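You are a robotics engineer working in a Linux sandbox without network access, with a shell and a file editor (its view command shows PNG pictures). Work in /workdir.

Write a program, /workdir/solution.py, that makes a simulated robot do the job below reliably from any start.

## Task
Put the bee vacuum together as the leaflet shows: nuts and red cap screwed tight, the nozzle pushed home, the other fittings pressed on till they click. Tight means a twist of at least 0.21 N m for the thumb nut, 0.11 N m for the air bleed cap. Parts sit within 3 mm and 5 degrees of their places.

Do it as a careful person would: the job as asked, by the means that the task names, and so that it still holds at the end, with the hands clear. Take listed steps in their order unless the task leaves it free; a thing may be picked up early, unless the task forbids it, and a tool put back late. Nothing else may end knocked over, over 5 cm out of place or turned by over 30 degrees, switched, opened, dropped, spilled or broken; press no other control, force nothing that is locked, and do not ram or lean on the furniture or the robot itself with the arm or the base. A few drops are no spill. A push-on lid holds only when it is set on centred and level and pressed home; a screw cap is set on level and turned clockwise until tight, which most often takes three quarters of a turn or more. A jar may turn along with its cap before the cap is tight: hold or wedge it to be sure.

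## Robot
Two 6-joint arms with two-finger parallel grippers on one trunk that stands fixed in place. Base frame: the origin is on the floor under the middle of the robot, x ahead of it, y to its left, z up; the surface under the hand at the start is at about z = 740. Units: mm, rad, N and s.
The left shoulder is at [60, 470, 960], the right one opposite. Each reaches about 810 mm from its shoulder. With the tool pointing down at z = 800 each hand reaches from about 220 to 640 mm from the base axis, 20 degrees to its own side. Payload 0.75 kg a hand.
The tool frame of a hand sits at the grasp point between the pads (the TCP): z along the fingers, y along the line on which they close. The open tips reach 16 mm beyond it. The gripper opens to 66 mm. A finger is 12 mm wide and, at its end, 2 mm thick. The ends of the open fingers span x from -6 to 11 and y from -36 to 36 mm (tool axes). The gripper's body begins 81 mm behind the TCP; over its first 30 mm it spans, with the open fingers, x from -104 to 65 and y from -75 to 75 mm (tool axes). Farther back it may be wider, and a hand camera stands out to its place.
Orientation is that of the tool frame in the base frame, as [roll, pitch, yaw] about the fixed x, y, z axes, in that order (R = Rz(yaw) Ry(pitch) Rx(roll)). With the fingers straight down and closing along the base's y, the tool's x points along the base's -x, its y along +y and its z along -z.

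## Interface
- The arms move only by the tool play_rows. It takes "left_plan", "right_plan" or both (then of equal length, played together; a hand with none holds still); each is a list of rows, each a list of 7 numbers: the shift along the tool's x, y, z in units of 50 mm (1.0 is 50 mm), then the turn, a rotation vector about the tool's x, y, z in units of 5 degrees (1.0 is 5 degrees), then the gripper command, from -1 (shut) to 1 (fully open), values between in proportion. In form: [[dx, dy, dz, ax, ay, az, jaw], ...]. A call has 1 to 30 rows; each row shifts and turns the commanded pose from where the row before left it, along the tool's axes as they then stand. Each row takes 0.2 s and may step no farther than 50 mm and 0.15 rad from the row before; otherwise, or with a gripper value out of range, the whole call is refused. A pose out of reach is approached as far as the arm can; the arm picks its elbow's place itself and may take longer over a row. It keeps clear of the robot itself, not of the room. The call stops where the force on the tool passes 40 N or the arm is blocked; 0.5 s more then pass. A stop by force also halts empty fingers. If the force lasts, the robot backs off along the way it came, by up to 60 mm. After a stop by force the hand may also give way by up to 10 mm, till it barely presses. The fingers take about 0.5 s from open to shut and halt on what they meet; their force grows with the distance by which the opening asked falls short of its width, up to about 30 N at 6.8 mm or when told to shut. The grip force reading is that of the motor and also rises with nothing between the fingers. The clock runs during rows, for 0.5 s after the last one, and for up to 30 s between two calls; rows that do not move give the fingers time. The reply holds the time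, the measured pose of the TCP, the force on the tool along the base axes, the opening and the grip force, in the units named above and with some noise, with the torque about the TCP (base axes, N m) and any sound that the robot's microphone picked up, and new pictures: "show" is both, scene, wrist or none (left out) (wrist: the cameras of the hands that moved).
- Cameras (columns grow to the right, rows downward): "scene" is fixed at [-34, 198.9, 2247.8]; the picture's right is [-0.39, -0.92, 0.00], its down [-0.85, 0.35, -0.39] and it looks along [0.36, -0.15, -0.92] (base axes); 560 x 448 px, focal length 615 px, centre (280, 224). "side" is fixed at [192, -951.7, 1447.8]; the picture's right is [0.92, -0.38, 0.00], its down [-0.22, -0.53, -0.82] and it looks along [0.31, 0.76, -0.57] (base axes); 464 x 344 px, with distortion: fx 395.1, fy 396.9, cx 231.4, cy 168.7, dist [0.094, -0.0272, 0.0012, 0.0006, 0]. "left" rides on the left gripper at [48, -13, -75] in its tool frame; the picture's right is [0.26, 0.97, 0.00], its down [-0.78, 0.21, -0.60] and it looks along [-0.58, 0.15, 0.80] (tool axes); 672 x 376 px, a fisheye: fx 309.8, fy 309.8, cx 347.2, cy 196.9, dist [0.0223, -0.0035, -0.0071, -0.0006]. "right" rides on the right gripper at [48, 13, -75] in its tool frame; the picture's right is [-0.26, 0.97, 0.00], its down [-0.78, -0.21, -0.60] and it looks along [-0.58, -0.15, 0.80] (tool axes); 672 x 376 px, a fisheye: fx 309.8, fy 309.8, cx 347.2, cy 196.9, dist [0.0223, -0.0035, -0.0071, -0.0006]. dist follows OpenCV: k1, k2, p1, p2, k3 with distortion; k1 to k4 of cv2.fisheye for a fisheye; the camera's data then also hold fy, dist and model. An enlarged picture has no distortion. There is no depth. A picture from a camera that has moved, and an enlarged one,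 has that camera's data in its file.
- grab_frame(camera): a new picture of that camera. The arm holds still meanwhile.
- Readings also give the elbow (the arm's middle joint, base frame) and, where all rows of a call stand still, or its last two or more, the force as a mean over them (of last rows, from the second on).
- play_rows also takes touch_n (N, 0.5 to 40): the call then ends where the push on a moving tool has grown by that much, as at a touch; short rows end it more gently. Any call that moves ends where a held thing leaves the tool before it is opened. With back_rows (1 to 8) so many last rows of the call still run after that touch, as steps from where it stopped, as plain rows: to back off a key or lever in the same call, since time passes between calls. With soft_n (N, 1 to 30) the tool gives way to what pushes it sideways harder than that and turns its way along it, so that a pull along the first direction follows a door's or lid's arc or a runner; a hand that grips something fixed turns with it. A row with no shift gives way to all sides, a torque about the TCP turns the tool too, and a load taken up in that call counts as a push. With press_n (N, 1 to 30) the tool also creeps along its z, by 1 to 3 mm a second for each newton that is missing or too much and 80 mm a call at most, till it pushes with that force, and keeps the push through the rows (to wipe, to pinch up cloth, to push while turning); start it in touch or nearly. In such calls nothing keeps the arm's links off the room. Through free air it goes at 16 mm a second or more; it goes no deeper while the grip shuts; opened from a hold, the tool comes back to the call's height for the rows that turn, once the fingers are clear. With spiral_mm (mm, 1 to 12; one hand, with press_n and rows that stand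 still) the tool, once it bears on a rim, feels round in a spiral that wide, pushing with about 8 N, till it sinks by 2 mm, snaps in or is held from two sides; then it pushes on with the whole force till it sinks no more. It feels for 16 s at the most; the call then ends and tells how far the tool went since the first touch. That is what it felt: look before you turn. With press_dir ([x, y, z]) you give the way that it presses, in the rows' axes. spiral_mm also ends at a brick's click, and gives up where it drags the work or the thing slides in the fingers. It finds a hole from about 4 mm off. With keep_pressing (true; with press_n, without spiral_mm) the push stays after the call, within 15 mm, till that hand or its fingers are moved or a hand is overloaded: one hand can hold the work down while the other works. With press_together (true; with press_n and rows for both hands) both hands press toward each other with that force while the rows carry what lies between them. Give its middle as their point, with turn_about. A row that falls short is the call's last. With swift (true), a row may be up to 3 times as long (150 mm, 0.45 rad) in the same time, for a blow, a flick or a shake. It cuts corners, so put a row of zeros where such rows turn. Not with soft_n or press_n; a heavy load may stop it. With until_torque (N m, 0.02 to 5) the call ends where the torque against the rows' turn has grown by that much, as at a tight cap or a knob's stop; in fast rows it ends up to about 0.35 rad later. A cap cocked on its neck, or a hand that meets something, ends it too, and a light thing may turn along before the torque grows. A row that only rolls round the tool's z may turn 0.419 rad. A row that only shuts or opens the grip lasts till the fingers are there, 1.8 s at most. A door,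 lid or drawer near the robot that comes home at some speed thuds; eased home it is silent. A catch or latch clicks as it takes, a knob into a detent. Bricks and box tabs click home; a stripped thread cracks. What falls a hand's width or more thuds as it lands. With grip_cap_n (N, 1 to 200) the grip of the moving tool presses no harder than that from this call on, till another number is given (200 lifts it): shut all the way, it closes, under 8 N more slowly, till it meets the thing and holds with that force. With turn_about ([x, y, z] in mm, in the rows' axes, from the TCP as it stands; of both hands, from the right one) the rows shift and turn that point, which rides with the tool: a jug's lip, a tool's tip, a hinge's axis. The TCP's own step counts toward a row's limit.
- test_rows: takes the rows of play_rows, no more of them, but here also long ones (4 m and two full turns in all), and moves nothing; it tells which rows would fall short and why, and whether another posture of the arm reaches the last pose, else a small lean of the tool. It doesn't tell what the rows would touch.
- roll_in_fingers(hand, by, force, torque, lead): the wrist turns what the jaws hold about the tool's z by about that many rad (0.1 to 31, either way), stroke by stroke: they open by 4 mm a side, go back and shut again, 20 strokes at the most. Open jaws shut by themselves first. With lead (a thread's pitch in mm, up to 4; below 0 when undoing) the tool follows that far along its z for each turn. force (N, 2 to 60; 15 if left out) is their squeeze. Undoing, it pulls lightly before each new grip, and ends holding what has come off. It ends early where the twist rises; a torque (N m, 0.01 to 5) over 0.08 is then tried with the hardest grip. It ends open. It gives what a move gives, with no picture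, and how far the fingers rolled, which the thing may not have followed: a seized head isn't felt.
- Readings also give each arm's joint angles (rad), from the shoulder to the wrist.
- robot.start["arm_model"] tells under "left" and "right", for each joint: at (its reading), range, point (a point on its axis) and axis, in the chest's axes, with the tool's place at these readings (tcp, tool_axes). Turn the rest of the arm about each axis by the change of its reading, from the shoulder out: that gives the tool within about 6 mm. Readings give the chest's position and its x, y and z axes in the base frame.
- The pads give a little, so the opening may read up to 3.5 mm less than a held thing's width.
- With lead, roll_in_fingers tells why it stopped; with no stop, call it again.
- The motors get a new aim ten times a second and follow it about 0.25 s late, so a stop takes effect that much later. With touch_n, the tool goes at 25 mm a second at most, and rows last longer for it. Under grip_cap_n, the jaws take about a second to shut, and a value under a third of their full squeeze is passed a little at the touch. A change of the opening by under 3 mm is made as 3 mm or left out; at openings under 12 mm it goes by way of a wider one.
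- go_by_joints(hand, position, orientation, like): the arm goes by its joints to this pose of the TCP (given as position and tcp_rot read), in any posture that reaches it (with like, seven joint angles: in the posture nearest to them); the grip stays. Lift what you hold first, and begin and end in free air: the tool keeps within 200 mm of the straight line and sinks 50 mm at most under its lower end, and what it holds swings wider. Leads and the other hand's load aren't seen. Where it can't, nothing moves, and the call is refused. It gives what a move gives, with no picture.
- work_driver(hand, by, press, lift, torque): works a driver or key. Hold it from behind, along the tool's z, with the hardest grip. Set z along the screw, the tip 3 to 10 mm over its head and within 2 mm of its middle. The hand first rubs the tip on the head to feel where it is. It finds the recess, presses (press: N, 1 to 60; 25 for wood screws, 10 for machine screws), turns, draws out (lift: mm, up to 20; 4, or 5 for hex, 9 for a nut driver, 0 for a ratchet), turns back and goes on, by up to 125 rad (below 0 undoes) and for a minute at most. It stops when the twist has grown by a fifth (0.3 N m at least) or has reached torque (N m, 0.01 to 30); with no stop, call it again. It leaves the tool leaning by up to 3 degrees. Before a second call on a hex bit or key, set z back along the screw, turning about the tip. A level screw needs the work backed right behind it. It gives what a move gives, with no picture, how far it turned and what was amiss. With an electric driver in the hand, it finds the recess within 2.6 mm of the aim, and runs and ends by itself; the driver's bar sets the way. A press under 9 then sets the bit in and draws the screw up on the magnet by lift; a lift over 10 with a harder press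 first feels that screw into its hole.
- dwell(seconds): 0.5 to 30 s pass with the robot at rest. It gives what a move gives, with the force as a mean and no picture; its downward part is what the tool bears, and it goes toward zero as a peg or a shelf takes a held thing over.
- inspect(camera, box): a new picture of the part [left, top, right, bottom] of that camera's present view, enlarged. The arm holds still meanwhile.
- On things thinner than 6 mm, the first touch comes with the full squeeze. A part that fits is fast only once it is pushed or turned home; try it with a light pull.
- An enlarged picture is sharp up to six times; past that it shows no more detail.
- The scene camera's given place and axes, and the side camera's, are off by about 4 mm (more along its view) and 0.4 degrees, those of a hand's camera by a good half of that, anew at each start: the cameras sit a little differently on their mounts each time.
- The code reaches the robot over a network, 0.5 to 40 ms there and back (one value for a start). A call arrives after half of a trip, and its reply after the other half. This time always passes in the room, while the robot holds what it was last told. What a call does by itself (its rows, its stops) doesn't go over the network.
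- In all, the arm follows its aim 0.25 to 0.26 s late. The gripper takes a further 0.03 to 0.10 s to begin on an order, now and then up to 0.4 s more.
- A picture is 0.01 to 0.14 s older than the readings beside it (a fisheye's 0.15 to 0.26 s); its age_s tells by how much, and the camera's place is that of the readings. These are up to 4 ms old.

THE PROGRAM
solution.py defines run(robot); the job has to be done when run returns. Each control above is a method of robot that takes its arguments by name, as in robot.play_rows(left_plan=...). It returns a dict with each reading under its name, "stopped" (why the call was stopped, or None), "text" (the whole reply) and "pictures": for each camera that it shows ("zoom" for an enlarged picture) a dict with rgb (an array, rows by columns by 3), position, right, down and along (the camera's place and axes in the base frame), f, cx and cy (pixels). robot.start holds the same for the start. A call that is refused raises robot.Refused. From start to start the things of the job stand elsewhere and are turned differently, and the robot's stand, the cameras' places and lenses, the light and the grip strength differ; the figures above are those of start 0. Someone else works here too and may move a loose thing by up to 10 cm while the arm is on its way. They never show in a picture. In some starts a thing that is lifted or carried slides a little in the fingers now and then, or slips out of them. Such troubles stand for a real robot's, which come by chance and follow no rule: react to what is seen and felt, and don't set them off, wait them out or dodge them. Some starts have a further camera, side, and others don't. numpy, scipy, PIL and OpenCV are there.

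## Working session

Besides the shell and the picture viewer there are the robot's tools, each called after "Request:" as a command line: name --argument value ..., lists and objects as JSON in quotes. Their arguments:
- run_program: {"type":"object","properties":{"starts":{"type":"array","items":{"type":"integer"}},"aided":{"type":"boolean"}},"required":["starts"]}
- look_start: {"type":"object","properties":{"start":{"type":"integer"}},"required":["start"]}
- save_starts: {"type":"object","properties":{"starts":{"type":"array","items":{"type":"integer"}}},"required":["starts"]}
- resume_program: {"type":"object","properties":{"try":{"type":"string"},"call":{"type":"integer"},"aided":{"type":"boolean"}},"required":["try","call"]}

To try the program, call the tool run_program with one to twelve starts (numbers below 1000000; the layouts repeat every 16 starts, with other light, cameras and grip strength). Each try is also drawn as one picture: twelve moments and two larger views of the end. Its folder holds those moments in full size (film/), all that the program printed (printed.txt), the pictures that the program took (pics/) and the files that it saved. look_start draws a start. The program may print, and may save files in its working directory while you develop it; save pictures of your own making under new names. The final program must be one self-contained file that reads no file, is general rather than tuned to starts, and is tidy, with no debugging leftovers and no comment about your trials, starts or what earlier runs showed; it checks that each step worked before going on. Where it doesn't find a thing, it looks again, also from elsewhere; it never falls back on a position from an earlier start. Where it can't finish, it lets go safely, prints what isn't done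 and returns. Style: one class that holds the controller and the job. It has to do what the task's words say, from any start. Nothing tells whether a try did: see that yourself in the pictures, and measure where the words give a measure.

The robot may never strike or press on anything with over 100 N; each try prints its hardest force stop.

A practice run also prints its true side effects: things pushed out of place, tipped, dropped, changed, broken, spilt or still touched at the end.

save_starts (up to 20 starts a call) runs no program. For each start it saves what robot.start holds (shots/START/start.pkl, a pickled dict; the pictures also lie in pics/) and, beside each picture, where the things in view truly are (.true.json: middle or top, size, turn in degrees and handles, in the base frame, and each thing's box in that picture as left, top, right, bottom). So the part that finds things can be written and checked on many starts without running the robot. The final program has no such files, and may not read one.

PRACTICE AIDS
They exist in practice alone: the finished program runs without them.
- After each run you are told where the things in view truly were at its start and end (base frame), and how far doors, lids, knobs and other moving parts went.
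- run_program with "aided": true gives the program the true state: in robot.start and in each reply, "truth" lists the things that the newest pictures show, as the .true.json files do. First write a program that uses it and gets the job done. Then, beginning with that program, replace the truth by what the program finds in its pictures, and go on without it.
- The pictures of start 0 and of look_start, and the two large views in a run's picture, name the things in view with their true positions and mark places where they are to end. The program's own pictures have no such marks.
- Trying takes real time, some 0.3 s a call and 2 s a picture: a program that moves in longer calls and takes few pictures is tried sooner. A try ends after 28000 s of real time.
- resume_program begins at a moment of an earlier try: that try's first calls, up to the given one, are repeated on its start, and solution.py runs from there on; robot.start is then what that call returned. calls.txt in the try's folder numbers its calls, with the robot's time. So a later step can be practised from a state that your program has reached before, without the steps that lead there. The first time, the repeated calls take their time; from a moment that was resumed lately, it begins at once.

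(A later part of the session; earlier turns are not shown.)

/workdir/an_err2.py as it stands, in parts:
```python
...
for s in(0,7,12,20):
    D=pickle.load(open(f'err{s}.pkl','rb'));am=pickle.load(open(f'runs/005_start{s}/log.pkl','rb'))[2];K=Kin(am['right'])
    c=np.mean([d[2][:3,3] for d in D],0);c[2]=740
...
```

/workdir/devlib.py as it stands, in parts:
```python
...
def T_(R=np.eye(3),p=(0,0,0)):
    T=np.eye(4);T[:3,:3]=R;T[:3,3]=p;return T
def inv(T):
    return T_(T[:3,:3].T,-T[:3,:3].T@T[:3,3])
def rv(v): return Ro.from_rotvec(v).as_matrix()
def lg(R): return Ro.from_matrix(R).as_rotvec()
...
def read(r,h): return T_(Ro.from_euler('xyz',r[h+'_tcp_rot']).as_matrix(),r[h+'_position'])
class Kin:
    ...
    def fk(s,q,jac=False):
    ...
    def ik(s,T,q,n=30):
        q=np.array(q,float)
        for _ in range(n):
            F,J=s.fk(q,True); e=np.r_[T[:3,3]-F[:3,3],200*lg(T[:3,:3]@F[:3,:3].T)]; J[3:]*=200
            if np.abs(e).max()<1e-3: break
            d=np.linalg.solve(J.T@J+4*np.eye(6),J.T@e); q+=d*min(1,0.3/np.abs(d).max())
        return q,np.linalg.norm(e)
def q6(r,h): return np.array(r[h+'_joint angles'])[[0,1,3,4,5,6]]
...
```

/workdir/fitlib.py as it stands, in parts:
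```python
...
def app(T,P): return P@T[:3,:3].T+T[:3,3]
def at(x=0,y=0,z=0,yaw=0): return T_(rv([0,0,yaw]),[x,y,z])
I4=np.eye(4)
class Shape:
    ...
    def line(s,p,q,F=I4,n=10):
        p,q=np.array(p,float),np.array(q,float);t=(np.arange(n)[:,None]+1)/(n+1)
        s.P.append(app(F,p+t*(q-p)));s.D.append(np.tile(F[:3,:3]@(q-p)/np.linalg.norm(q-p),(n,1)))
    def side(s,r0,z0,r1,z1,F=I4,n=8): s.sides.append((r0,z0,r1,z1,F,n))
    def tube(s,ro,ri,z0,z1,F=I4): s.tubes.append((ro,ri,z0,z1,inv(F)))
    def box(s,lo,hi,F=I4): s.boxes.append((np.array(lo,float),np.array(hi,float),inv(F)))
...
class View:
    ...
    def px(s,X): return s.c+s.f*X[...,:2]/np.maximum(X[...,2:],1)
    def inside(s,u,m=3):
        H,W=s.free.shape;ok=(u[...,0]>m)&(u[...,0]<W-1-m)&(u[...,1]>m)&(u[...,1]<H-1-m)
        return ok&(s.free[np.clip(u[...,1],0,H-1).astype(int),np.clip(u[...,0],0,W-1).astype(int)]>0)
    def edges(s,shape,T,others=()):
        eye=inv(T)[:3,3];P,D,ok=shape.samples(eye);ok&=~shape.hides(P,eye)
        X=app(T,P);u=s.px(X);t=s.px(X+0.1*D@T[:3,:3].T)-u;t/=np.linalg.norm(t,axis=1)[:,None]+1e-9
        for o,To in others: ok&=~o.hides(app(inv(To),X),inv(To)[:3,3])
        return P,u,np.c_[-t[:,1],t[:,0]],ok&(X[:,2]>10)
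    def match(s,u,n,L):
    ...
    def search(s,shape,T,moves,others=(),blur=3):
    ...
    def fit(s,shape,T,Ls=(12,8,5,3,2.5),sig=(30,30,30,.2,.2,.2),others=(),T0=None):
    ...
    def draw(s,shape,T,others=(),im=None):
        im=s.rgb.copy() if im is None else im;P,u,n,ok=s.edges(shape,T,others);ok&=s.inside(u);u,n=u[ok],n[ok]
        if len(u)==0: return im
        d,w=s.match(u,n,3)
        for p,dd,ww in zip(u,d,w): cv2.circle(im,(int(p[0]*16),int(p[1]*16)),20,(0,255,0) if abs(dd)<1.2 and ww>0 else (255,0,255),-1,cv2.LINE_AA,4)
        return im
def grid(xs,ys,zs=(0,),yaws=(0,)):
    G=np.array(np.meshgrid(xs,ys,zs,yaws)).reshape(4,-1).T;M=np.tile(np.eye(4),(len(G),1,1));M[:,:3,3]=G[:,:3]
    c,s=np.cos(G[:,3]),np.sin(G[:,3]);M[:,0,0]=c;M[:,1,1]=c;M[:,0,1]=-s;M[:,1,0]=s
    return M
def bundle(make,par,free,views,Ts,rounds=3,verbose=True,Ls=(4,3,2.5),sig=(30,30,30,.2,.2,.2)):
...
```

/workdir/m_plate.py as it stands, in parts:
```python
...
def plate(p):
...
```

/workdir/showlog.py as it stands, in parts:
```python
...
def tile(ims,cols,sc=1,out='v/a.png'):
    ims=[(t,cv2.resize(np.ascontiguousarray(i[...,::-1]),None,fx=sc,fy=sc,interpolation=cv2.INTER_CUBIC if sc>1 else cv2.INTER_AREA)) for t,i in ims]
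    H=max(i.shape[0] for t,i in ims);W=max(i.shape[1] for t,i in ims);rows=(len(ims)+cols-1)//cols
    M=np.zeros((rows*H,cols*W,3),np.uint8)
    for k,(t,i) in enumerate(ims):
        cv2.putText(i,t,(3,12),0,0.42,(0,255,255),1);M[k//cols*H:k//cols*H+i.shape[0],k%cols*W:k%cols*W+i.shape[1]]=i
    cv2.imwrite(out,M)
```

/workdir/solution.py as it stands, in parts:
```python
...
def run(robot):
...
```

View /workdir/v/a.png

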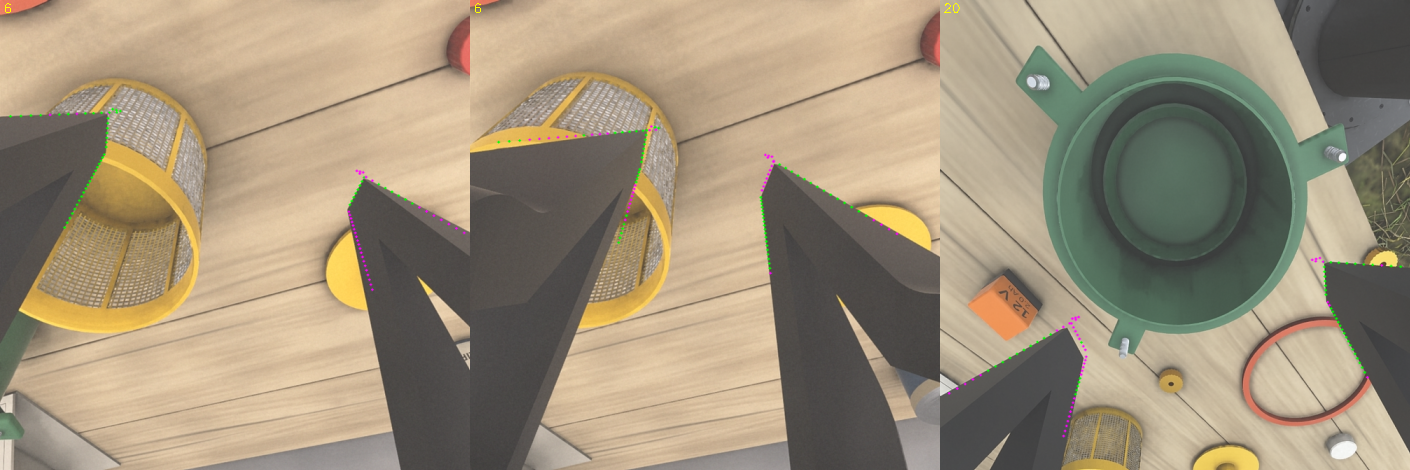

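```bash
cd /workdir; cat > m_finger.py <<'E'
from fitlib import *; from showlog import *; from devlib import *
from scipy.optimize import least_squares
np.set_printoptions(precision=2,suppress=True,linewidth=170)
def pts_(p,sg,w):
    x1,x2,s2,s1,t0,k,g,zt=p[:8] if sg>0 else p[8:16];y=sg*(w/2+g)
    return np.array([(x1,y,zt),(x2,y,zt),(x2-s2*30,y,zt-30),(x1,y+sg*t0,zt),(x1+s1*25,y+sg*(t0+k*25),zt-25)])
def fing(p,w=66):
    s=Shape()
    for sg in(1,-1):
        a,b,c,d,e=pts_(p,sg,w);s.line(a,b,n=8);s.line(b,c,n=20);s.line(d,e,n=20);s.line(a,d,n=2)
    return s
def X(v): return T_(rv(v[3:]),v[:3])
log=pickle.load(open('runs/006_start6/log.pkl','rb'))[0]
L=[l for l in log if l['tag']=='finger' and l['h']=='right']
pts={0:dict(a=[(469,159),(153,239)],b=[(471,206),(171,276)],e2=[(604,448),(112,604)],e1=[(604,168),(0,352)]),1:dict(a=[(384,181),(228,222)],e2=[(552,604),(198,604)],e1=[(604,216),(0,358)])}
p0=np.array([5,-5,.25,.25,1.2,.5,0,16]*2)
def res(x):
    o=[]
    for i,d in pts.items():
        v=View(L[i]['pic']);T=inv(v.T)@read(L[i]['r'],'right')@T_(p=x[16:]);w=L[i]['r']['right_width']
        for j,sg in enumerate((1,-1)):
            U=v.px(app(T,pts_(x,sg,w)));o+=list(U[0]-np.array(d['a'][j])/.9)
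            if 'b' in d: o+=list(U[1]-np.array(d['b'][j])/.9)
            for k,a,b in(('e2',1,2),('e1',3,4)):
                t=U[b]-U[a];t/=np.linalg.norm(t);q=np.array(d[k][j])/.9-U[a];o.append(t[0]*q[1]-t[1]*q[0])
    return np.r_[o,x[16:]*.3,(x[:16]-p0)*np.array([.1,.1,1,1,2,1,1,3]*2)]
r=least_squares(res,np.r_[p0,0,0,0]);print(r.x,abs(r.fun).max());p=r.x[:16]
data=[]
for s in(6,7,13):
    data+=[((s,l['h']),l) for l in pickle.load(open(f'runs/006_start{s}/log.pkl','rb'))[0] if l['tag']=='finger' and l['r'][l['h']+'_width']>20]
for s in(0,7,12,20):
    log=pickle.load(open(f'runs/005_start{s}/log.pkl','rb'))[0];data+=[((s,'right'),log[i]) for i in(34,37,39)]
g=np.arange(-9,9.1,1);keys=sorted({k for k,l in data});mount={};V=[];prior={}
for k,l in data:
    v=View(l['pic']);w=l['r'][k[1]+'_width'];V.append((k,v,w));T0=inv(v.T)@read(l['r'],k[1]);prior.setdefault(k,[]).append(T0)
    if k not in mount:
        T,_=v.search(fing(p,w),T0,grid(g,g,g));mount[k]=v.fit(fing(p,w),T,sig=(5,5,5,.004,.004,.004),T0=T0)[0]
for Lw in(8,5,3,3):
    C=[]
    for k,v,w in V:
        P,u,n,ok=v.edges(fing(p,w),mount[k]);ok&=v.inside(u);d,ww=v.match(u[ok],n[ok],Lw);C.append((ok,n[ok],(u[ok]*n[ok]).sum(1)+d,ww))
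    def res(x):
        o=[];M={k:mount[k]@X(x[16+6*i:22+6*i]) for i,k in enumerate(keys)};S={w:np.vstack(fing(x[:16],w).P) for w in {w for _,_,w in V}}
        for (k,v,w),(ok,n,t,ww) in zip(V,C): o.append(ww*((v.px(app(M[k],S[w][ok]))*n).sum(1)-t))
        for k in keys: E=inv(prior[k][0])@M[k];o.append(np.r_[E[:3,3]/3,lg(E[:3,:3])/.004])
        return np.r_[np.concatenate(o),(x[:16]-p0)*np.array([.01,.01,.1,.1,.1,.1,.1,.1]*2),(x[7]+x[15]-32)*10,(x[6]-x[14])*10]
    r=least_squares(res,np.r_[p,np.zeros(6*len(keys))],loss='soft_l1',max_nfev=15);p=r.x[:16]
    for i,k in enumerate(keys): mount[k]=mount[k]@X(r.x[16+6*i:22+6*i])
    print(p,np.median(abs(r.fun)))
for k in keys: E=inv(prior[k][0])@mount[k];print(k,'true-given cam',inv(mount[k])[:3,3]-inv(prior[k][0])[:3,3],np.degrees(lg(E[:3,:3])),'cam',inv(mount[k])[:3,3])
tile([(str(k),v.draw(fing(p,w),mount[k])) for k,v,w in(V[0],V[1],V[-1])],3,0.7)
E
python3 m_finger.py
```

```text
[  0.13 -12.27   0.04   0.29   1.2    0.2    6.53  16.49  -0.31 -11.33   0.17  -1.14   0.62   4.3    6.43  15.71  -2.66   1.1   20.4 ] 15.807944478980517
[ 1.37 -9.85  0.14  0.23  1.2   0.31  5.2  12.88 -0.14 -9.93  0.18 -0.79  0.1   3.5   5.2  16.15] 0.283400028356823
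[ 2.35 -8.15  0.2   0.21  1.49  0.37  4.34 11.99  0.04 -9.38  0.16  0.29  0.62  0.22  4.34 16.12] 0.21137927808359727
[ 2.27 -8.25  0.21  0.18  1.58  0.43  4.28 13.76  0.45 -8.99  0.15  0.24  0.34  0.36  4.28 17.41] 0.1895641801939405
[ 3.12 -7.35  0.2   0.2   1.5   0.38  3.75 15.41  1.8  -7.54  0.16  0.29 -0.03  0.18  3.75 16.61] 0.19177367245336902
(0, 'right') true-given cam [-1.86 -5.82 -5.28] [1.75 0.15 1.48] cam [ 46.51   7.63 -79.72]
(6, 'left') true-given cam [-5.66  4.57 -3.11] [-0.32 -0.3  -0.36] cam [ 40.74  -8.37 -76.9 ]
(6, 'right') true-given cam [-3.37 -4.94 -0.38] [ 3.19 -0.    0.64] cam [ 43.72   8.8  -75.39]
(7, 'left') true-given cam [-3.46  5.21 -4.51] [-3.37 -1.11 -0.69] cam [ 43.68  -8.32 -78.51]
(7, 'right') true-given cam [-1.83 -2.06 -4.72] [3.68 0.34 0.8 ] cam [ 44.52  10.86 -79.55]
(12, 'right') true-given cam [-0.03  2.06 -2.41] [2.92 0.2  0.6 ] cam [ 46.34  14.65 -77.2 ]
(13, 'left') true-given cam [-5.42  3.48 -5.46] [-0.71 -0.61 -0.48] cam [ 41.1   -9.05 -79.68]
(13, 'right') true-given cam [-4.34 -4.81 -0.44] [3.16 0.25 0.64] cam [ 43.41   8.72 -75.19]
(20, 'right') true-given cam [-0.85 -3.53 -4.68] [ 1.99  0.03 -0.19] cam [ 46.37  10.31 -79.4 ]
```

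View /workdir/v/a.png

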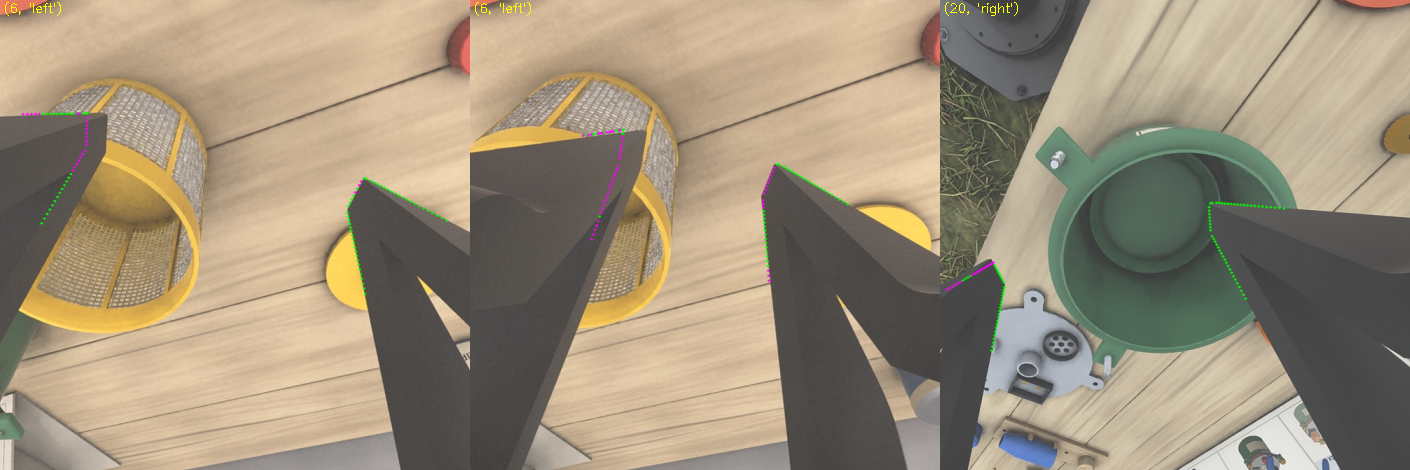

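```bash
cd /workdir; python3 - <<'E'
import re
s=open('m_finger.py').read()
s=s.replace("x1,x2,s2,s1,t0,k,g,zt=p[:8] if sg>0 else p[8:16];y=sg*(w/2+g)","x1,x2,s2,s1,t0,k,g,zt=p[:8] if sg>0 else p[8:16];y=sg*(w/2)")
s=s.replace("(x2-s2*30,y,zt-30)","(x2-s2*30,y+sg*g*30,zt-30)")
s=s.replace("print(r.x,abs(r.fun).max())","print(r.x,r.fun)")
open('m_finger.py','w').write(s)
E
python3 m_finger.py
```

```text
[ 6.3  -3.68  0.44  0.2   1.2   0.44  0.13 15.87  5.4  -3.83  0.59 -1.31  0.19  4.92  0.24 16.13  0.47  2.96  0.24] [ -0.93   0.72   0.05   0.     0.    -0.     1.26   1.93   0.97  -0.49  -0.01 -11.18   0.7   -0.81  -0.     0.    -0.55   0.74   0.01   8.4    0.14   0.89   0.07   0.13
   0.13   0.19  -0.05   0.    -0.06   0.13  -0.39   0.04   0.12   0.34  -1.56  -2.03   4.42   0.24   0.4 ]
[  7.46  -2.58   0.35   0.2    1.53   0.43   0.09  15.56   6.64  -3.42   0.52 -14.26   1.38  42.63   0.2   16.44] 0.25992044130765635
[ 7.34 -2.75  0.34  0.2   1.55  0.42  0.09 15.98  7.19 -2.89  0.38 -8.73 38.22 -1.64  0.11 16.02] 0.1269935019375339
[ 7.3  -2.8   0.34  0.2   1.55  0.43  0.09 16.05  7.32 -2.77  0.35 -8.72 37.02 -1.55  0.09 15.95] 0.08874659590412648
[ 7.29 -2.8   0.34  0.2   1.56  0.43  0.09 16.04  7.27 -2.76  0.35 -8.21 36.45 -1.47  0.09 15.96] 0.08343812181840349
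(0, 'right') true-given cam [-0.28  0.57 -1.34] [-0.01  0.25 -0.09] cam [ 48.09  14.02 -75.78]
(6, 'left') true-given cam [-2.44  1.66  1.04] [-0.12 -0.04 -0.1 ] cam [ 43.96 -11.29 -72.74]
(6, 'right') true-given cam [ 0.37 -2.98 -0.64] [ 0.04 -0.25  0.03] cam [ 47.46  10.76 -75.64]
(7, 'left') true-given cam [ 1.42  2.38 -5.13] [ 0.02 -0.11  0.14] cam [ 48.55 -11.15 -79.14]
(7, 'right') true-given cam [ 1.77  0.3  -4.83] [0.42 0.06 0.19] cam [ 48.12  13.22 -79.66]
(12, 'right') true-given cam [ 4.05  3.84 -2.8 ] [-0.08  0.1   0.02] cam [ 50.41  16.43 -77.59]
(13, 'left') true-given cam [-1.62  0.09 -0.08] [-0.08  0.24 -0.18] cam [ 44.9  -12.44 -74.3 ]
(13, 'right') true-given cam [-0.65 -2.67 -0.73] [-0.08 -0.05 -0.02] cam [ 47.1   10.85 -75.48]
(20, 'right') true-given cam [-1.57 -2.09  5.61] [ 0.31 -0.14 -0.11] cam [ 45.65  11.75 -69.1 ]
```

```bash
cd /workdir; python3 - <<'E'
s=open('m_finger.py').read()
s=s.replace("p[:8] if sg>0 else p[8:16]","p[:8]").replace("(x[7]+x[15]-32)*10,(x[6]-x[14])*10","(x[7]-16)*30")
s=s.replace("p=r.x[:16]\ndata","p=np.array([7.3,-2.8,.34,.2,1.55,.43,.09,16]*2)\ndata").replace("    print(p,np.median","    if Lw==3: print(p[:8].round(3).tolist(),np.median").replace("for k in keys: E=inv(prior[k][0])@mount[k];print","pickle.dump(mount,open('mounts.pkl','wb'))\nfor k in keys: E=inv(prior[k][0])@mount[k];print").replace("print(r.x,r.fun);","")
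open('m_finger.py','w').write(s)
E
python3 m_finger.py
cat > an_err3.py <<'E'
from fitlib import *; from devlib import *
from scipy.optimize import least_squares
np.set_printoptions(precision=2,suppress=True,linewidth=170)
def X(v): return T_(rv(v[3:]),v[:3])
mount=pickle.load(open('mounts.pkl','rb'))
for s in(0,7,12,20):
    D=pickle.load(open(f'err{s}.pkl','rb'));am=pickle.load(open(f'runs/005_start{s}/log.pkl','rb'))[2];K=Kin(am['right'])
    c=np.mean([d[2][:3,3] for d in D],0);c[2]=740;Mf=inv(mount[(s,'right')])
    def res(x,mode):
        out=[]
        for q,Tr,Tt,qt,qc,M in D:
            Wd=at(*c)@at(x[12],x[13],0,x[14])@at(*-c)
            P=K.fk(q+x[:6])@inv(K.fk(q))@Tr
            if mode>=1: P=at(0,0,x[15])@P
            if mode>=2: P=K.fk(q+x[:6]+np.r_[0,x[16]*np.sin(q[1]),x[17]*np.sin(q[1]+q[2]),0,0,0])
            E=inv(P@X(x[6:12])@Mf@inv(M))@Wd@Tt
            out.append(np.r_[E[:3,3],np.degrees(lg(E[:3,:3]))*3])
        return np.r_[np.ravel(out),x[12:14]*.1,np.degrees(x[14])*.3,x[15:]*.01,x[11]*1000]
    for mode in(0,1,2):
        r=least_squares(res,np.zeros(18),args=(mode,));R=r.fun[:6*len(D)].reshape(-1,6);R[:,3:]/=3
        print(s,mode,'dq',np.degrees(r.x[:6]),'mount',r.x[6:9],np.degrees(r.x[9:12]),'obj',r.x[12:14],'rms',R.std(0),r.x[15:])
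E
python3 an_err3.py
```

```text
[7.26, -2.753, 0.342, 0.202, 1.671, 0.429, 0.091, 16.001] 0.11210731560314002
[7.261, -2.753, 0.342, 0.202, 1.669, 0.429, 0.091, 16.001] 0.11300549222210066
(0, 'right') true-given cam [-0.45  0.71 -1.39] [-0.03  0.13 -0.18] cam [ 47.92  14.15 -75.83]
(6, 'left') true-given cam [-2.46  1.45  0.97] [-0.09  0.02  0.08] cam [ 43.94 -11.49 -72.81]
(6, 'right') true-given cam [ 0.53 -2.82 -0.54] [-0.01 -0.12 -0.05] cam [ 47.63  10.92 -75.54]
(7, 'left') true-given cam [ 1.45  2.34 -5.19] [-0.01 -0.05  0.23] cam [ 48.58 -11.19 -79.2 ]
(7, 'right') true-given cam [ 1.62  0.49 -4.81] [ 0.4  -0.05  0.05] cam [ 47.97  13.41 -79.64]
(12, 'right') true-given cam [ 3.99  3.8  -2.85] [-0.05  0.05  0.01] cam [ 50.35  16.39 -77.64]
(13, 'left') true-given cam [-1.65  0.01 -0.11] [-0.07  0.26 -0.1 ] cam [ 44.87 -12.52 -74.33]
(13, 'right') true-given cam [-0.65 -2.59 -0.72] [-0.09 -0.05 -0.07] cam [ 47.1   10.93 -75.47]
(20, 'right') true-given cam [-1.58 -2.01  5.58] [ 0.28 -0.14 -0.13] cam [ 45.64  11.83 -69.13]
0 0 dq [ 0.44 -0.01 -0.01 -1.46  0.6   0.8 ] mount [1.23 0.06 0.44] [ 0.14  0.02 -0.  ] obj [-1.87 -1.88] rms [0.28 0.15 0.25 0.05 0.1  0.03] [0. 0. 0.]
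0 1 dq [ 0.44  0.01  0.01 -1.46  0.56  0.79] mount [1.23 0.06 0.55] [ 0.14  0.02 -0.  ] obj [-1.87 -1.89] rms [0.28 0.14 0.25 0.05 0.1  0.03] [0.31 0.   0.  ]
0 2 dq [ 0.44  0.02  0.37 -1.46  0.63  0.79] mount [1.22 0.06 0.54] [0.14 0.02 0.  ] obj [-1.72 -1.82] rms [0.28 0.15 0.25 0.05 0.1  0.03] [ 0.   -0.   -0.01]
7 0 dq [ 1.61  0.03  0.16 -3.91  0.4  -0.8 ] mount [ 1.23 -0.23 -0.84] [0.05 0.03 0.  ] obj [-3.43 -2.11] rms [0.41 0.36 0.28 0.1  0.16 0.03] [0. 0. 0.]
7 1 dq [ 1.62  0.2   0.4  -3.92 -0.01 -0.79] mount [ 1.23 -0.25  0.23] [0.05 0.03 0.  ] obj [-3.38 -2.15] rms [0.38 0.35 0.27 0.1  0.15 0.04] [3.07 0.   0.  ]
7 2 dq [ 1.61  0.02  0.96 -3.91  0.41 -0.83] mount [ 1.24 -0.26 -0.76] [0.05 0.04 0.  ] obj [-3.41 -2.15] rms [0.4  0.36 0.28 0.1  0.16 0.03] [-0.   -0.   -0.02]
12 0 dq [-1.91  0.01 -0.27  4.16  0.96  0.05] mount [ 1.23  0.07 -0.07] [ 0.07 -0.06 -0.  ] obj [-1.57  0.81] rms [0.27 0.19 0.54 0.1  0.12 0.04] [0. 0. 0.]
12 1 dq [-1.91  0.05 -0.19  4.16  0.84  0.03] mount [1.23 0.06 0.24] [ 0.07 -0.06 -0.  ] obj [-1.57  0.78] rms [0.27 0.2  0.54 0.1  0.12 0.04] [0.93 0.   0.  ]
12 2 dq [-1.91 -0.02 -1.1   4.16  0.92  0.07] mount [ 1.25  0.09 -0.23] [ 0.07 -0.06 -0.  ] obj [-1.78  0.73] rms [0.26 0.21 0.53 0.09 0.12 0.04] [0.   0.   0.02]
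20 0 dq [-1.21 -0.28  0.33  3.45 -1.29  3.32] mount [1.29 0.08 0.22] [ 0.01 -0.   -0.  ] obj [2.39 1.64] rms [0.29 0.18 0.25 0.05 0.08 0.04] [0. 0. 0.]
20 1 dq [-1.22 -0.22  0.44  3.45 -1.46  3.29] mount [1.29 0.07 0.7 ] [ 0.01 -0.   -0.  ] obj [2.37 1.61] rms [0.28 0.17 0.25 0.05 0.08 0.04] [1.38 0.   0.  ]
20 2 dq [-1.21 -0.28  0.32  3.45 -1.29  3.32] mount [1.29 0.09 0.22] [ 0.01 -0.    0.  ] obj [2.43 1.65] rms [0.29 0.18 0.25 0.05 0.08 0.04] [-0. -0.  0.]
```

```bash
cd /workdir
cat > m_parts.py <<'E'
from fitlib import *; from showlog import *; from devlib import *
import sys
def lathe(prof,ri=0,s=None,F=I4,n=40):
    s=s or Shape()
    for r,z in prof: s.ring(r,z,F,n)
    for (r0,z0),(r1,z1) in zip(prof,prof[1:]):
        if z1>z0+1e-6:
            s.tube(min(r0,r1),ri,z0,z1,F)
            if z1-z0>3.5 or getattr(s,'all',0): s.side(r0,z0,r1,z1,F)
    return s
def can(p):
    s=Shape();s.tube(p['rb'],p['ri'],0,p['zf']);s.tube(p['rf'],p['ri'],p['z0'],p['zf']);s.tube(p['rl'],p['ri'],p['zf'],p['zl']);s.tube(p['rb'],0,0,3)
    s.ring(p['rb'],0);s.side(p['rb'],0,p['rb'],100);s.ring(p['rl'],p['zl']);s.ring(p['ri'],p['zl'],n=60);s.ring(p['rc'],p['zc'])
    for a0,a1 in((100,190),(210,330),(350,440)):
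        for z in(p['zf'],p['z0']): s.ring(p['rf'],z,n=20,a0=np.radians(a0),a1=np.radians(a1))
    for a in(90,200,340):
        F=at(yaw=np.radians(a));G=F@at(98);w,e,z=p['lw'],p['le'],p['lz']
        s.box((78,-w,p['lz0']),(e,w,z),F);s.line((e,-w,z),(e,w,z),F,6)
        for y in(-w,w): s.line((83,y,z),(e,y,z),F,6)
        s.tube(p['sr'],0,z,134,G);s.side(p['sr'],z,p['sr'],133,G,5);s.ring(p['st'],136,G,8)
    return s
def cage(p):
    s=Shape();s.tube(50,p['ri'],0,100);s.ring(50,100,n=60);s.ring(p['ri'],100,n=60);s.ring(p['r0'],0);s.ring(50,p['zb']);s.side(50,5,50,100);s.tube(49,0,0,3);return s
def top(p):
    s=lathe([(50,p['z0']),(50,p['z1'])],p['ri']);s.tube(p['ro'],p['ri'],p['z1'],22);s.ring(p['ro'],22);s.ring(p['ri'],22);s.side(p['ro'],p['z1'],p['ro'],22,n=4);s.ring(p['ro'],p['z1']);return s
def ring(p):
    s=Shape();s.tube(p['ro'],p['ri'],0,p['h'])
    for r in(p['ro'],p['ri']):
        for z in(0,p['h']): s.ring(r,z,n=60)
    return s
def nut(p): s=lathe([(p['r'],p['z0']),(p['r'],16)],p['ri']);s.ring(p['ri'],16,n=16);return s
def cap(p): return lathe([(p['r'],0),(p['r'],p['z']),(p['rt'],16)])
def filt(p): return lathe([(p['r'],0),(p['r'],p['z']),(p['rt'],18)])
def muffler(p): return lathe([(p['r'],0),(p['r'],p['z']),(p['rt'],26)])
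def motor(p):
    s=lathe([(p['r'],0),(p['r'],p['b0']),(p['r'],p['b1']),(p['r'],p['z1']),(p['r2'],p['z2']),(p['r3'],p['z2']),(p['r3'],75)])
    for k in('g1','g2','g3'):
        for d in(-1,1): s.ring(p[k]+d*p['gw'],75,n=16)
    return s
def battery(p):
    s=Shape();a,b,h=p['a'],p['b'],p['h'];s.box((-a,-b,0),(a,b,h))
    for sg in(-1,1):
        for z in(0,p['z'],h): s.line((sg*a,-b,z),(sg*a,b,z));s.line((-a,sg*b,z),(a,sg*b,z),n=7)
        for s2 in(-1,1): s.line((sg*(a-p['c']),s2*(b-p['c']),0),(sg*(a-p['c']),s2*(b-p['c']),h))
    return s
def nozzle(p):
    s=lathe([(p['r'],0),(p['r'],p['z']),(p['rt'],90)],p['ri']);s.P.pop(1);s.D.pop(1);s.ring(p['ri'],90,n=20);return s
def elbow(p):
    s=lathe([(p['rs'],0),(p['rs'],p['zs']),(p['r'],p['zs2'])],p['r']);s.P.pop();s.D.pop();s.ring(p['ri'],0);r,B,H=p['r'],p['B'],p['H']
    s.tube(r,0,p['zs']-3,H-B);s.side(r,p['zs2'],r,H-B,n=3)
    for k in range(6):
        a=(k+.5)*np.pi/12;F=T_(rv([a,0,0]),[0,-B*(1-np.cos(a)),H-B+B*np.sin(a)]);h=B*np.pi/24
        s.tube(r,0,-h*1.8,h*1.8,F);s.side(r,-h,r,h,F,1)
    F=T_(rv([np.pi/2,0,0]),[0,0,H]);s.tube(r,0,B,p['L'],F);s.side(r,B,r,p['L'],F,12);s.ring(r,p['L'],F)
    return s
M={'vacuum can':(can,dict(rb=73,ri=71,zf=113,z0=107,rf=82.5,rl=73.5,zl=118,rc=57,zc=15,lw=11,le=110,lz=113,lz0=107,sr=3,st=2.3),['lz0'],at(0,-13.5,-68)),
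'mesh catch cage':(cage,dict(ri=47,r0=49,zb=88),[],at(0,0,-50)),
'catch cage top':(top,dict(z0=6,z1=9,ro=15,ri=12),[],at(0,0,-11)),
'seal ring':(ring,dict(ro=83.5,ri=75.5,h=8),['ro'],at(0,0,-4)),
'thumb nut':(nut,dict(r=13.7,z0=5,ri=3),['r'],at(0,0,-8)),
'air bleed cap':(cap,dict(r=14.3,z=15,rt=13.5),['r'],at(0,0,-8)),
'fan filter':(filt,dict(r=19.5,z=16,rt=18),['r'],at(0,0,-9)),
'exhaust muffler':(muffler,dict(r=22,z=22,rt=19),[],at(0,0,-13)),
'fan motor':(motor,dict(r=27,b0=30,b1=41,z1=58,r2=22,z2=63,r3=18,g1=3.5,g2=7.5,g3=11.5,gw=.6),['r'],at(0,0,-37.5)),
'battery pack':(battery,dict(a=15,b=23,h=50,z=14,c=.5),['b'],at(0,0,-25)),
'suction nozzle':(nozzle,dict(r=17,z=58,rt=11,ri=9),[],at(0,0,-45)),
'inlet elbow':(elbow,dict(rs=18.5,zs=24,zs2=26,ri=15,r=14,B=18,H=55,L=75.5),['L'],at(0,28.5,-34.5))}
if __name__=='__main__':
  ims=[];out={}
  for name in M:
    if len(sys.argv)>1 and not any(a in name for a in sys.argv[1:]): continue
    make,par,fixed,off=M[name];sh=make(par);views=[];Ts=[]
    for run in('004_start0','004_start10','004_start13','005_start0','005_start12','006_start6','006_start7','006_start13'):
        log,tr,_=pickle.load(open(f'runs/{run}/log.pkl','rb'));t=tr[name]
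        for l in log:
            if not l['tag'].endswith(name): continue
            v=View(l['pic']);far=run[2]=='4';best=[]
            if name=='inlet elbow': Rs=[rv([0,0,np.radians(t['yaw'])])@R for R in([rv([np.radians(t['tilt']),0,0])] if t['tilt']<50 else [rv([0,sg*np.radians(t['tilt']),0]) for sg in(1,-1)])]
            elif 'nozzle' in name: Rs=[rv([0,-np.pi/2,0])]
            else: Rs=[rv([0,0,np.radians(t['yaw'])])]
            for R in Rs:
                C=inv(v.T)@at(*t['centre']);O=T_(R)@off;g=np.arange(-27,28,1.5);mv=inv(O)@grid(g,g,(0,) if far else(-5,0,5))@O
                T,sc=v.search(sh,C@O,mv,blur=5);T0=T;sig=(15,15,15,.01,.01,.01) if far and 'elbow' not in name else(10,10,10,.06,.06,.06)
                T,q,m=v.fit(sh,T,(12,8,6,4,3),sig=sig);best.append((q,T))
            q,T=max(best,key=lambda b:b[0])
            if far and 'can' not in name and 'elbow' not in name and 'side' not in l['tag']: continue
            views.append(v);Ts.append(T)
    free=[k for k in par if k not in fixed];print(name,len(views),end=' ')
    par,Ts,Q=bundle(make,par,free,views,Ts,4,False,(8,6),(5,5,5,.02,.02,.02));par,Ts,Q=bundle(make,par,free,views,Ts,4,sig=(5,5,5,.02,.02,.02));out[name]=par
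    o=np.argsort(Q);ims+=[(name+'%.2f'%Q[i],views[i].draw(make(par),Ts[i])) for i in(o[len(o)//2],)]
  tile(ims,4,0.7)
E
time python3 m_parts.py
```

```text
vacuum can 26 q [0.57 0.79 0.91 0.98] {'rb': 74.67, 'ri': 71.79, 'zf': 114.26, 'z0': 108.74, 'rf': 82.91, 'rl': 71.79, 'zl': 119.47, 'rc': 59.96, 'zc': 21.25, 'lw': 11.12, 'le': 109.03, 'lz': 112.44, 'sr': 2.97, 'st': 1.95}
mesh catch cage 11 q [0.15 0.53 0.9  0.95] {'ri': 47.91, 'r0': 49.0, 'zb': 85.8}
catch cage top 15 q [0.08 0.87 0.92 0.96] {'z0': 6.12, 'z1': 8.92, 'ro': 14.99, 'ri': 11.84}
seal ring 15 q [0.55 0.8  0.95 0.98] {'ri': 75.57, 'h': 7.77}
thumb nut 15 q [0.42 0.51 0.55 0.97] {'z0': 4.98, 'ri': 3.26}
air bleed cap 15 q [0.66 0.79 0.85 0.98] {'z': 15.97, 'rt': 14.3}
fan filter 15 q [0.22 0.59 0.76 0.85] {'z': 16.21, 'rt': 18.03}
exhaust muffler 15 q [0.22 0.75 0.82 0.89] {'r': 22.37, 'z': 21.76, 'rt': 18.86}
fan motor 11 q [0.12 0.69 0.72 0.82] {'b0': 32.68, 'b1': 45.49, 'z1': 61.08, 'r2': 19.12, 'z2': 63.5, 'r3': 17.27, 'g1': 3.54, 'g2': 7.53, 'g3': 11.51, 'gw': 0.75}
battery pack 11 q [0.43 0.59 0.91 0.97] {'a': 15.05, 'h': 48.76, 'z': 15.89, 'c': 0.5}
suction nozzle 15 q [0.15 0.84 0.93 1.  ] {'r': 16.97, 'z': 60.52, 'rt': 10.93, 'ri': 8.68}
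inlet elbow 18 q [0.24 0.25 0.73 0.97] {'rs': 18.74, 'zs': 23.7, 'zs2': 25.98, 'ri': 13.92, 'r': 14.19, 'B': 14.83, 'H': 55.95}
real	0m32.368s
user	0m31.415s
sys	0m1.152s
```

View /workdir/v/a.png

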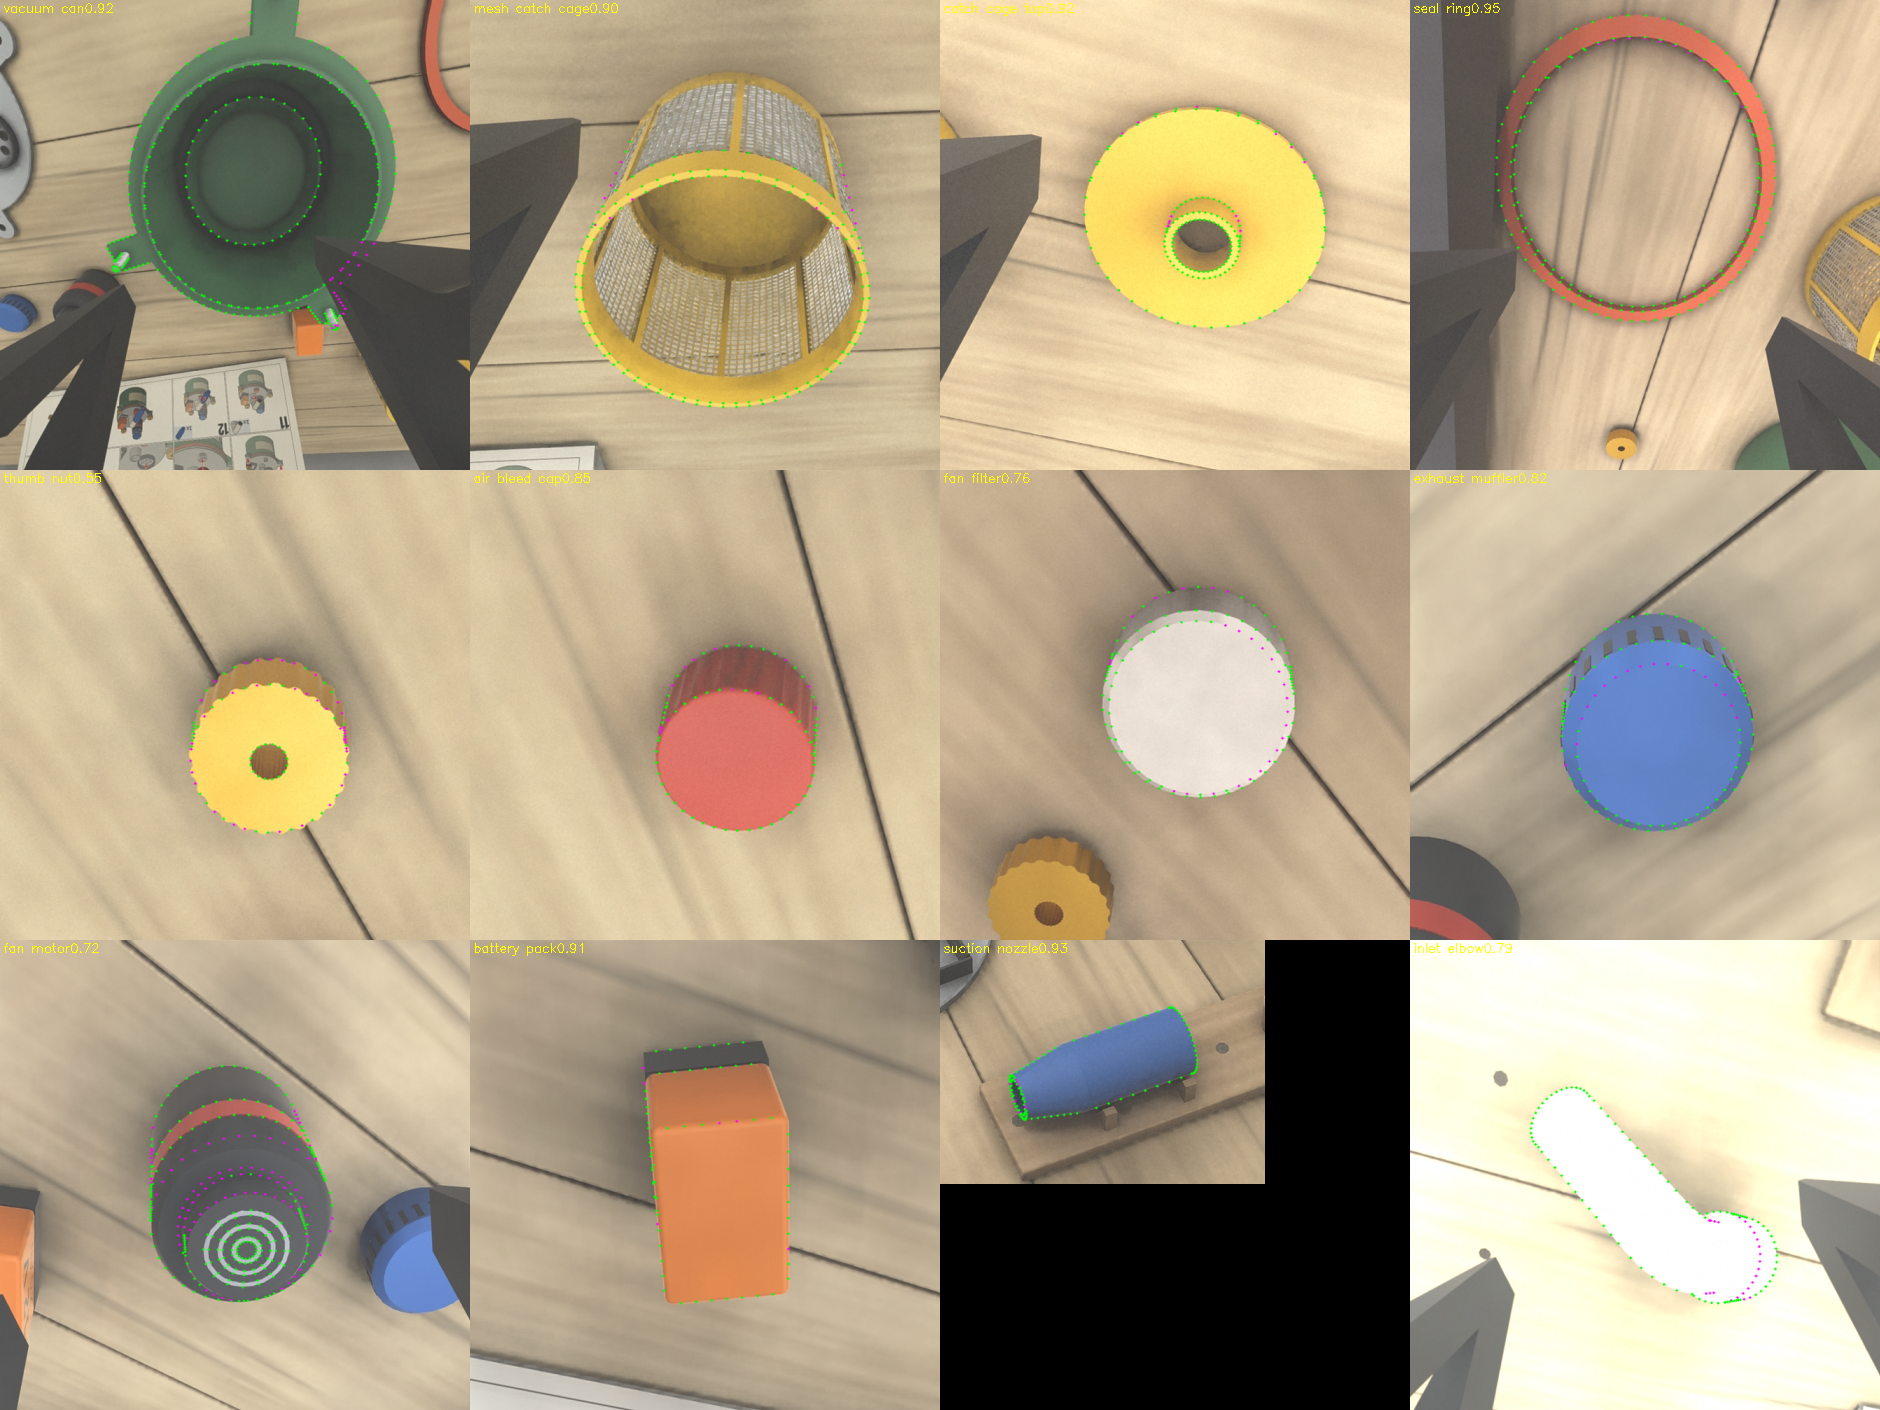

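```bash
cd /workdir
cat > an_hyst.py <<'E'
from devlib import *
np.set_printoptions(precision=3,suppress=True,linewidth=170)
for s in(0,7,12,20):
    log,tr,am=pickle.load(open(f'runs/005_start{s}/log.pkl','rb'));K=Kin(am['right']);Q=[];E=[];G=[]
    for l in log:
        q,_=K.ik(read(l['r'],'right'),q6(l['r'],'right'));qc,_=K.ik(l['cmd'],q);Q.append(q);E.append(np.degrees(qc-q));T,J=K.fk(q,True)
        com=T[:3,3]-110*T[:3,2]; Jc=J[:3]+np.cross(J[3:].T,com-T[:3,3]).T; G.append(Jc[2]/400)
    Q,E,G=map(np.array,(Q,E,G));d=np.diff(Q,axis=0);E=E[1:];G=G[1:]
    print(s)
    for j in range(6):
        m=abs(d[:,j])>0.04;sg=np.sign(d[m,j])
        if j in(1,2,4): A=np.c_[np.ones(m.sum()),G[m,j],sg,sg*abs(G[m,j])]
        else: A=np.c_[np.ones(m.sum()),sg]
        x=np.linalg.lstsq(A,E[m,j],rcond=None)[0];print('  ',j,m.sum(),x,'rms %.3f'%np.std(A@x-E[m,j]),'G',G[m,j].min().round(2),G[m,j].max().round(2))
    if s==0:
        for j in(1,2):
            m=abs(d[:,j])>0.04;o=np.argsort(G[m,j]);print(np.c_[G[m,j],d[m,j],E[m,j]][o].T.round(2))
E
python3 an_hyst.py
```

```text
0
   0 35 [-0.002  0.125] rms 0.073 G 0.0 0.0
   1 34 [0.475 1.412 0.065 0.577] rms 0.136 G -1.41 -0.67
   2 33 [-1.817 -2.098  0.541 -0.28 ] rms 0.227 G -0.8 -0.64
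   3 15 [-0.016  0.17 ] rms 0.103 G -0.06 0.04
   4 28 [-0.068  1.793  0.088  2.36 ] rms 0.209 G -0.06 0.06
   5 43 [-0.057  0.214] rms 0.166 G -0.0 0.0
[[-1.41 -1.39 -1.39 -1.38 -1.35 -1.32 -1.28 -1.24 -1.21 -0.99 -0.96 -0.96 -0.96 -0.94 -0.94 -0.93 -0.93 -0.92 -0.91 -0.9  -0.89 -0.87 -0.86 -0.86 -0.84 -0.82 -0.81
  -0.8  -0.79 -0.77 -0.75 -0.72 -0.69 -0.67]
 [ 0.62  1.11 -0.05 -0.07 -0.25  0.1  -0.16 -0.28 -0.15  0.3   0.21  0.07  0.12  0.13  0.14  0.17  0.17  0.05  0.27  0.16 -0.05 -0.21 -0.08  0.12 -0.21 -0.16 -0.28
   0.17 -0.1  -0.15 -0.21 -0.39 -0.1  -0.21]
 [-0.84 -0.59 -2.15 -2.35 -2.76 -0.39 -2.1  -1.98 -1.83 -0.13 -0.18 -0.4  -0.32 -0.16 -0.34 -0.3  -0.19 -0.34 -0.23 -0.1  -1.39 -1.31 -1.09 -0.05 -1.19 -1.32 -1.17
  -0.27 -1.1  -1.27 -1.   -1.05 -1.04 -0.99]]
[[-0.8  -0.74 -0.74 -0.74 -0.74 -0.74 -0.72 -0.72 -0.71 -0.71 -0.71 -0.7  -0.7  -0.7  -0.7  -0.7  -0.7  -0.7  -0.7  -0.69 -0.69 -0.69 -0.69 -0.69 -0.69 -0.68 -0.68
  -0.68 -0.68 -0.67 -0.66 -0.66 -0.64]
 [ 0.4   0.18  0.19  0.27  0.52 -0.19  0.11  0.15  0.08 -0.1  -1.79 -0.22  0.11  0.33 -1.11 -0.11  0.06  0.17  0.18 -0.34 -0.18 -0.12  0.11 -0.07 -0.09 -0.1   0.41
   0.31 -0.18  0.27 -0.36  0.06 -0.15]
 [-0.11 -0.06  0.13  0.07  0.87 -0.92  0.13 -0.19 -0.12 -0.63 -0.5  -0.69  0.08 -0.12  0.02 -0.84  0.1   0.03 -0.02 -0.78 -0.79 -0.91 -0.13 -0.9  -0.64 -0.67 -0.09
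  -0.24 -0.69 -0.02 -0.99 -0.08 -0.83]]
7
   0 37 [-0.008  0.091] rms 0.092 G 0.0 0.0
   1 31 [0.067 0.906 0.016 0.585] rms 0.095 G -1.2 -0.58
   2 29 [ 0.909  1.952  1.081 -1.079] rms 0.137 G -0.75 -0.62
   3 18 [-0.019  0.083] rms 0.139 G -0.08 0.04
   4 32 [0.034 0.425 0.184 0.053] rms 0.153 G 0.0 0.06
   5 42 [-0.024  0.213] rms 0.185 G -0.0 0.0
12
   0 36 [-0.012  0.115] rms 0.108 G 0.0 0.0
   1 34 [ 0.098  0.998 -0.002  0.616] rms 0.137 G -1.37 -0.59
   2 33 [ 0.728  1.622  1.533 -1.752] rms 0.224 G -0.74 -0.63
   3 15 [0.029 0.121] rms 0.123 G -0.05 0.04
   4 31 [ 0.015 -1.898  0.063  0.674] rms 0.194 G 0.0 0.06
   5 43 [-0.033  0.23 ] rms 0.161 G -0.0 0.0
20
   0 35 [-0.023  0.109] rms 0.084 G 0.0 0.0
   1 31 [0.259 1.151 0.082 0.592] rms 0.096 G -1.22 -0.64
   2 32 [-0.274  0.289 -0.693  1.707] rms 0.089 G -0.75 -0.63
   3 15 [0.091 0.119] rms 0.132 G -0.06 0.04
   4 31 [-0.007  3.227  0.214 -0.81 ] rms 0.142 G 0.0 0.06
   5 43 [-0.019  0.229] rms 0.166 G -0.0 0.0
```

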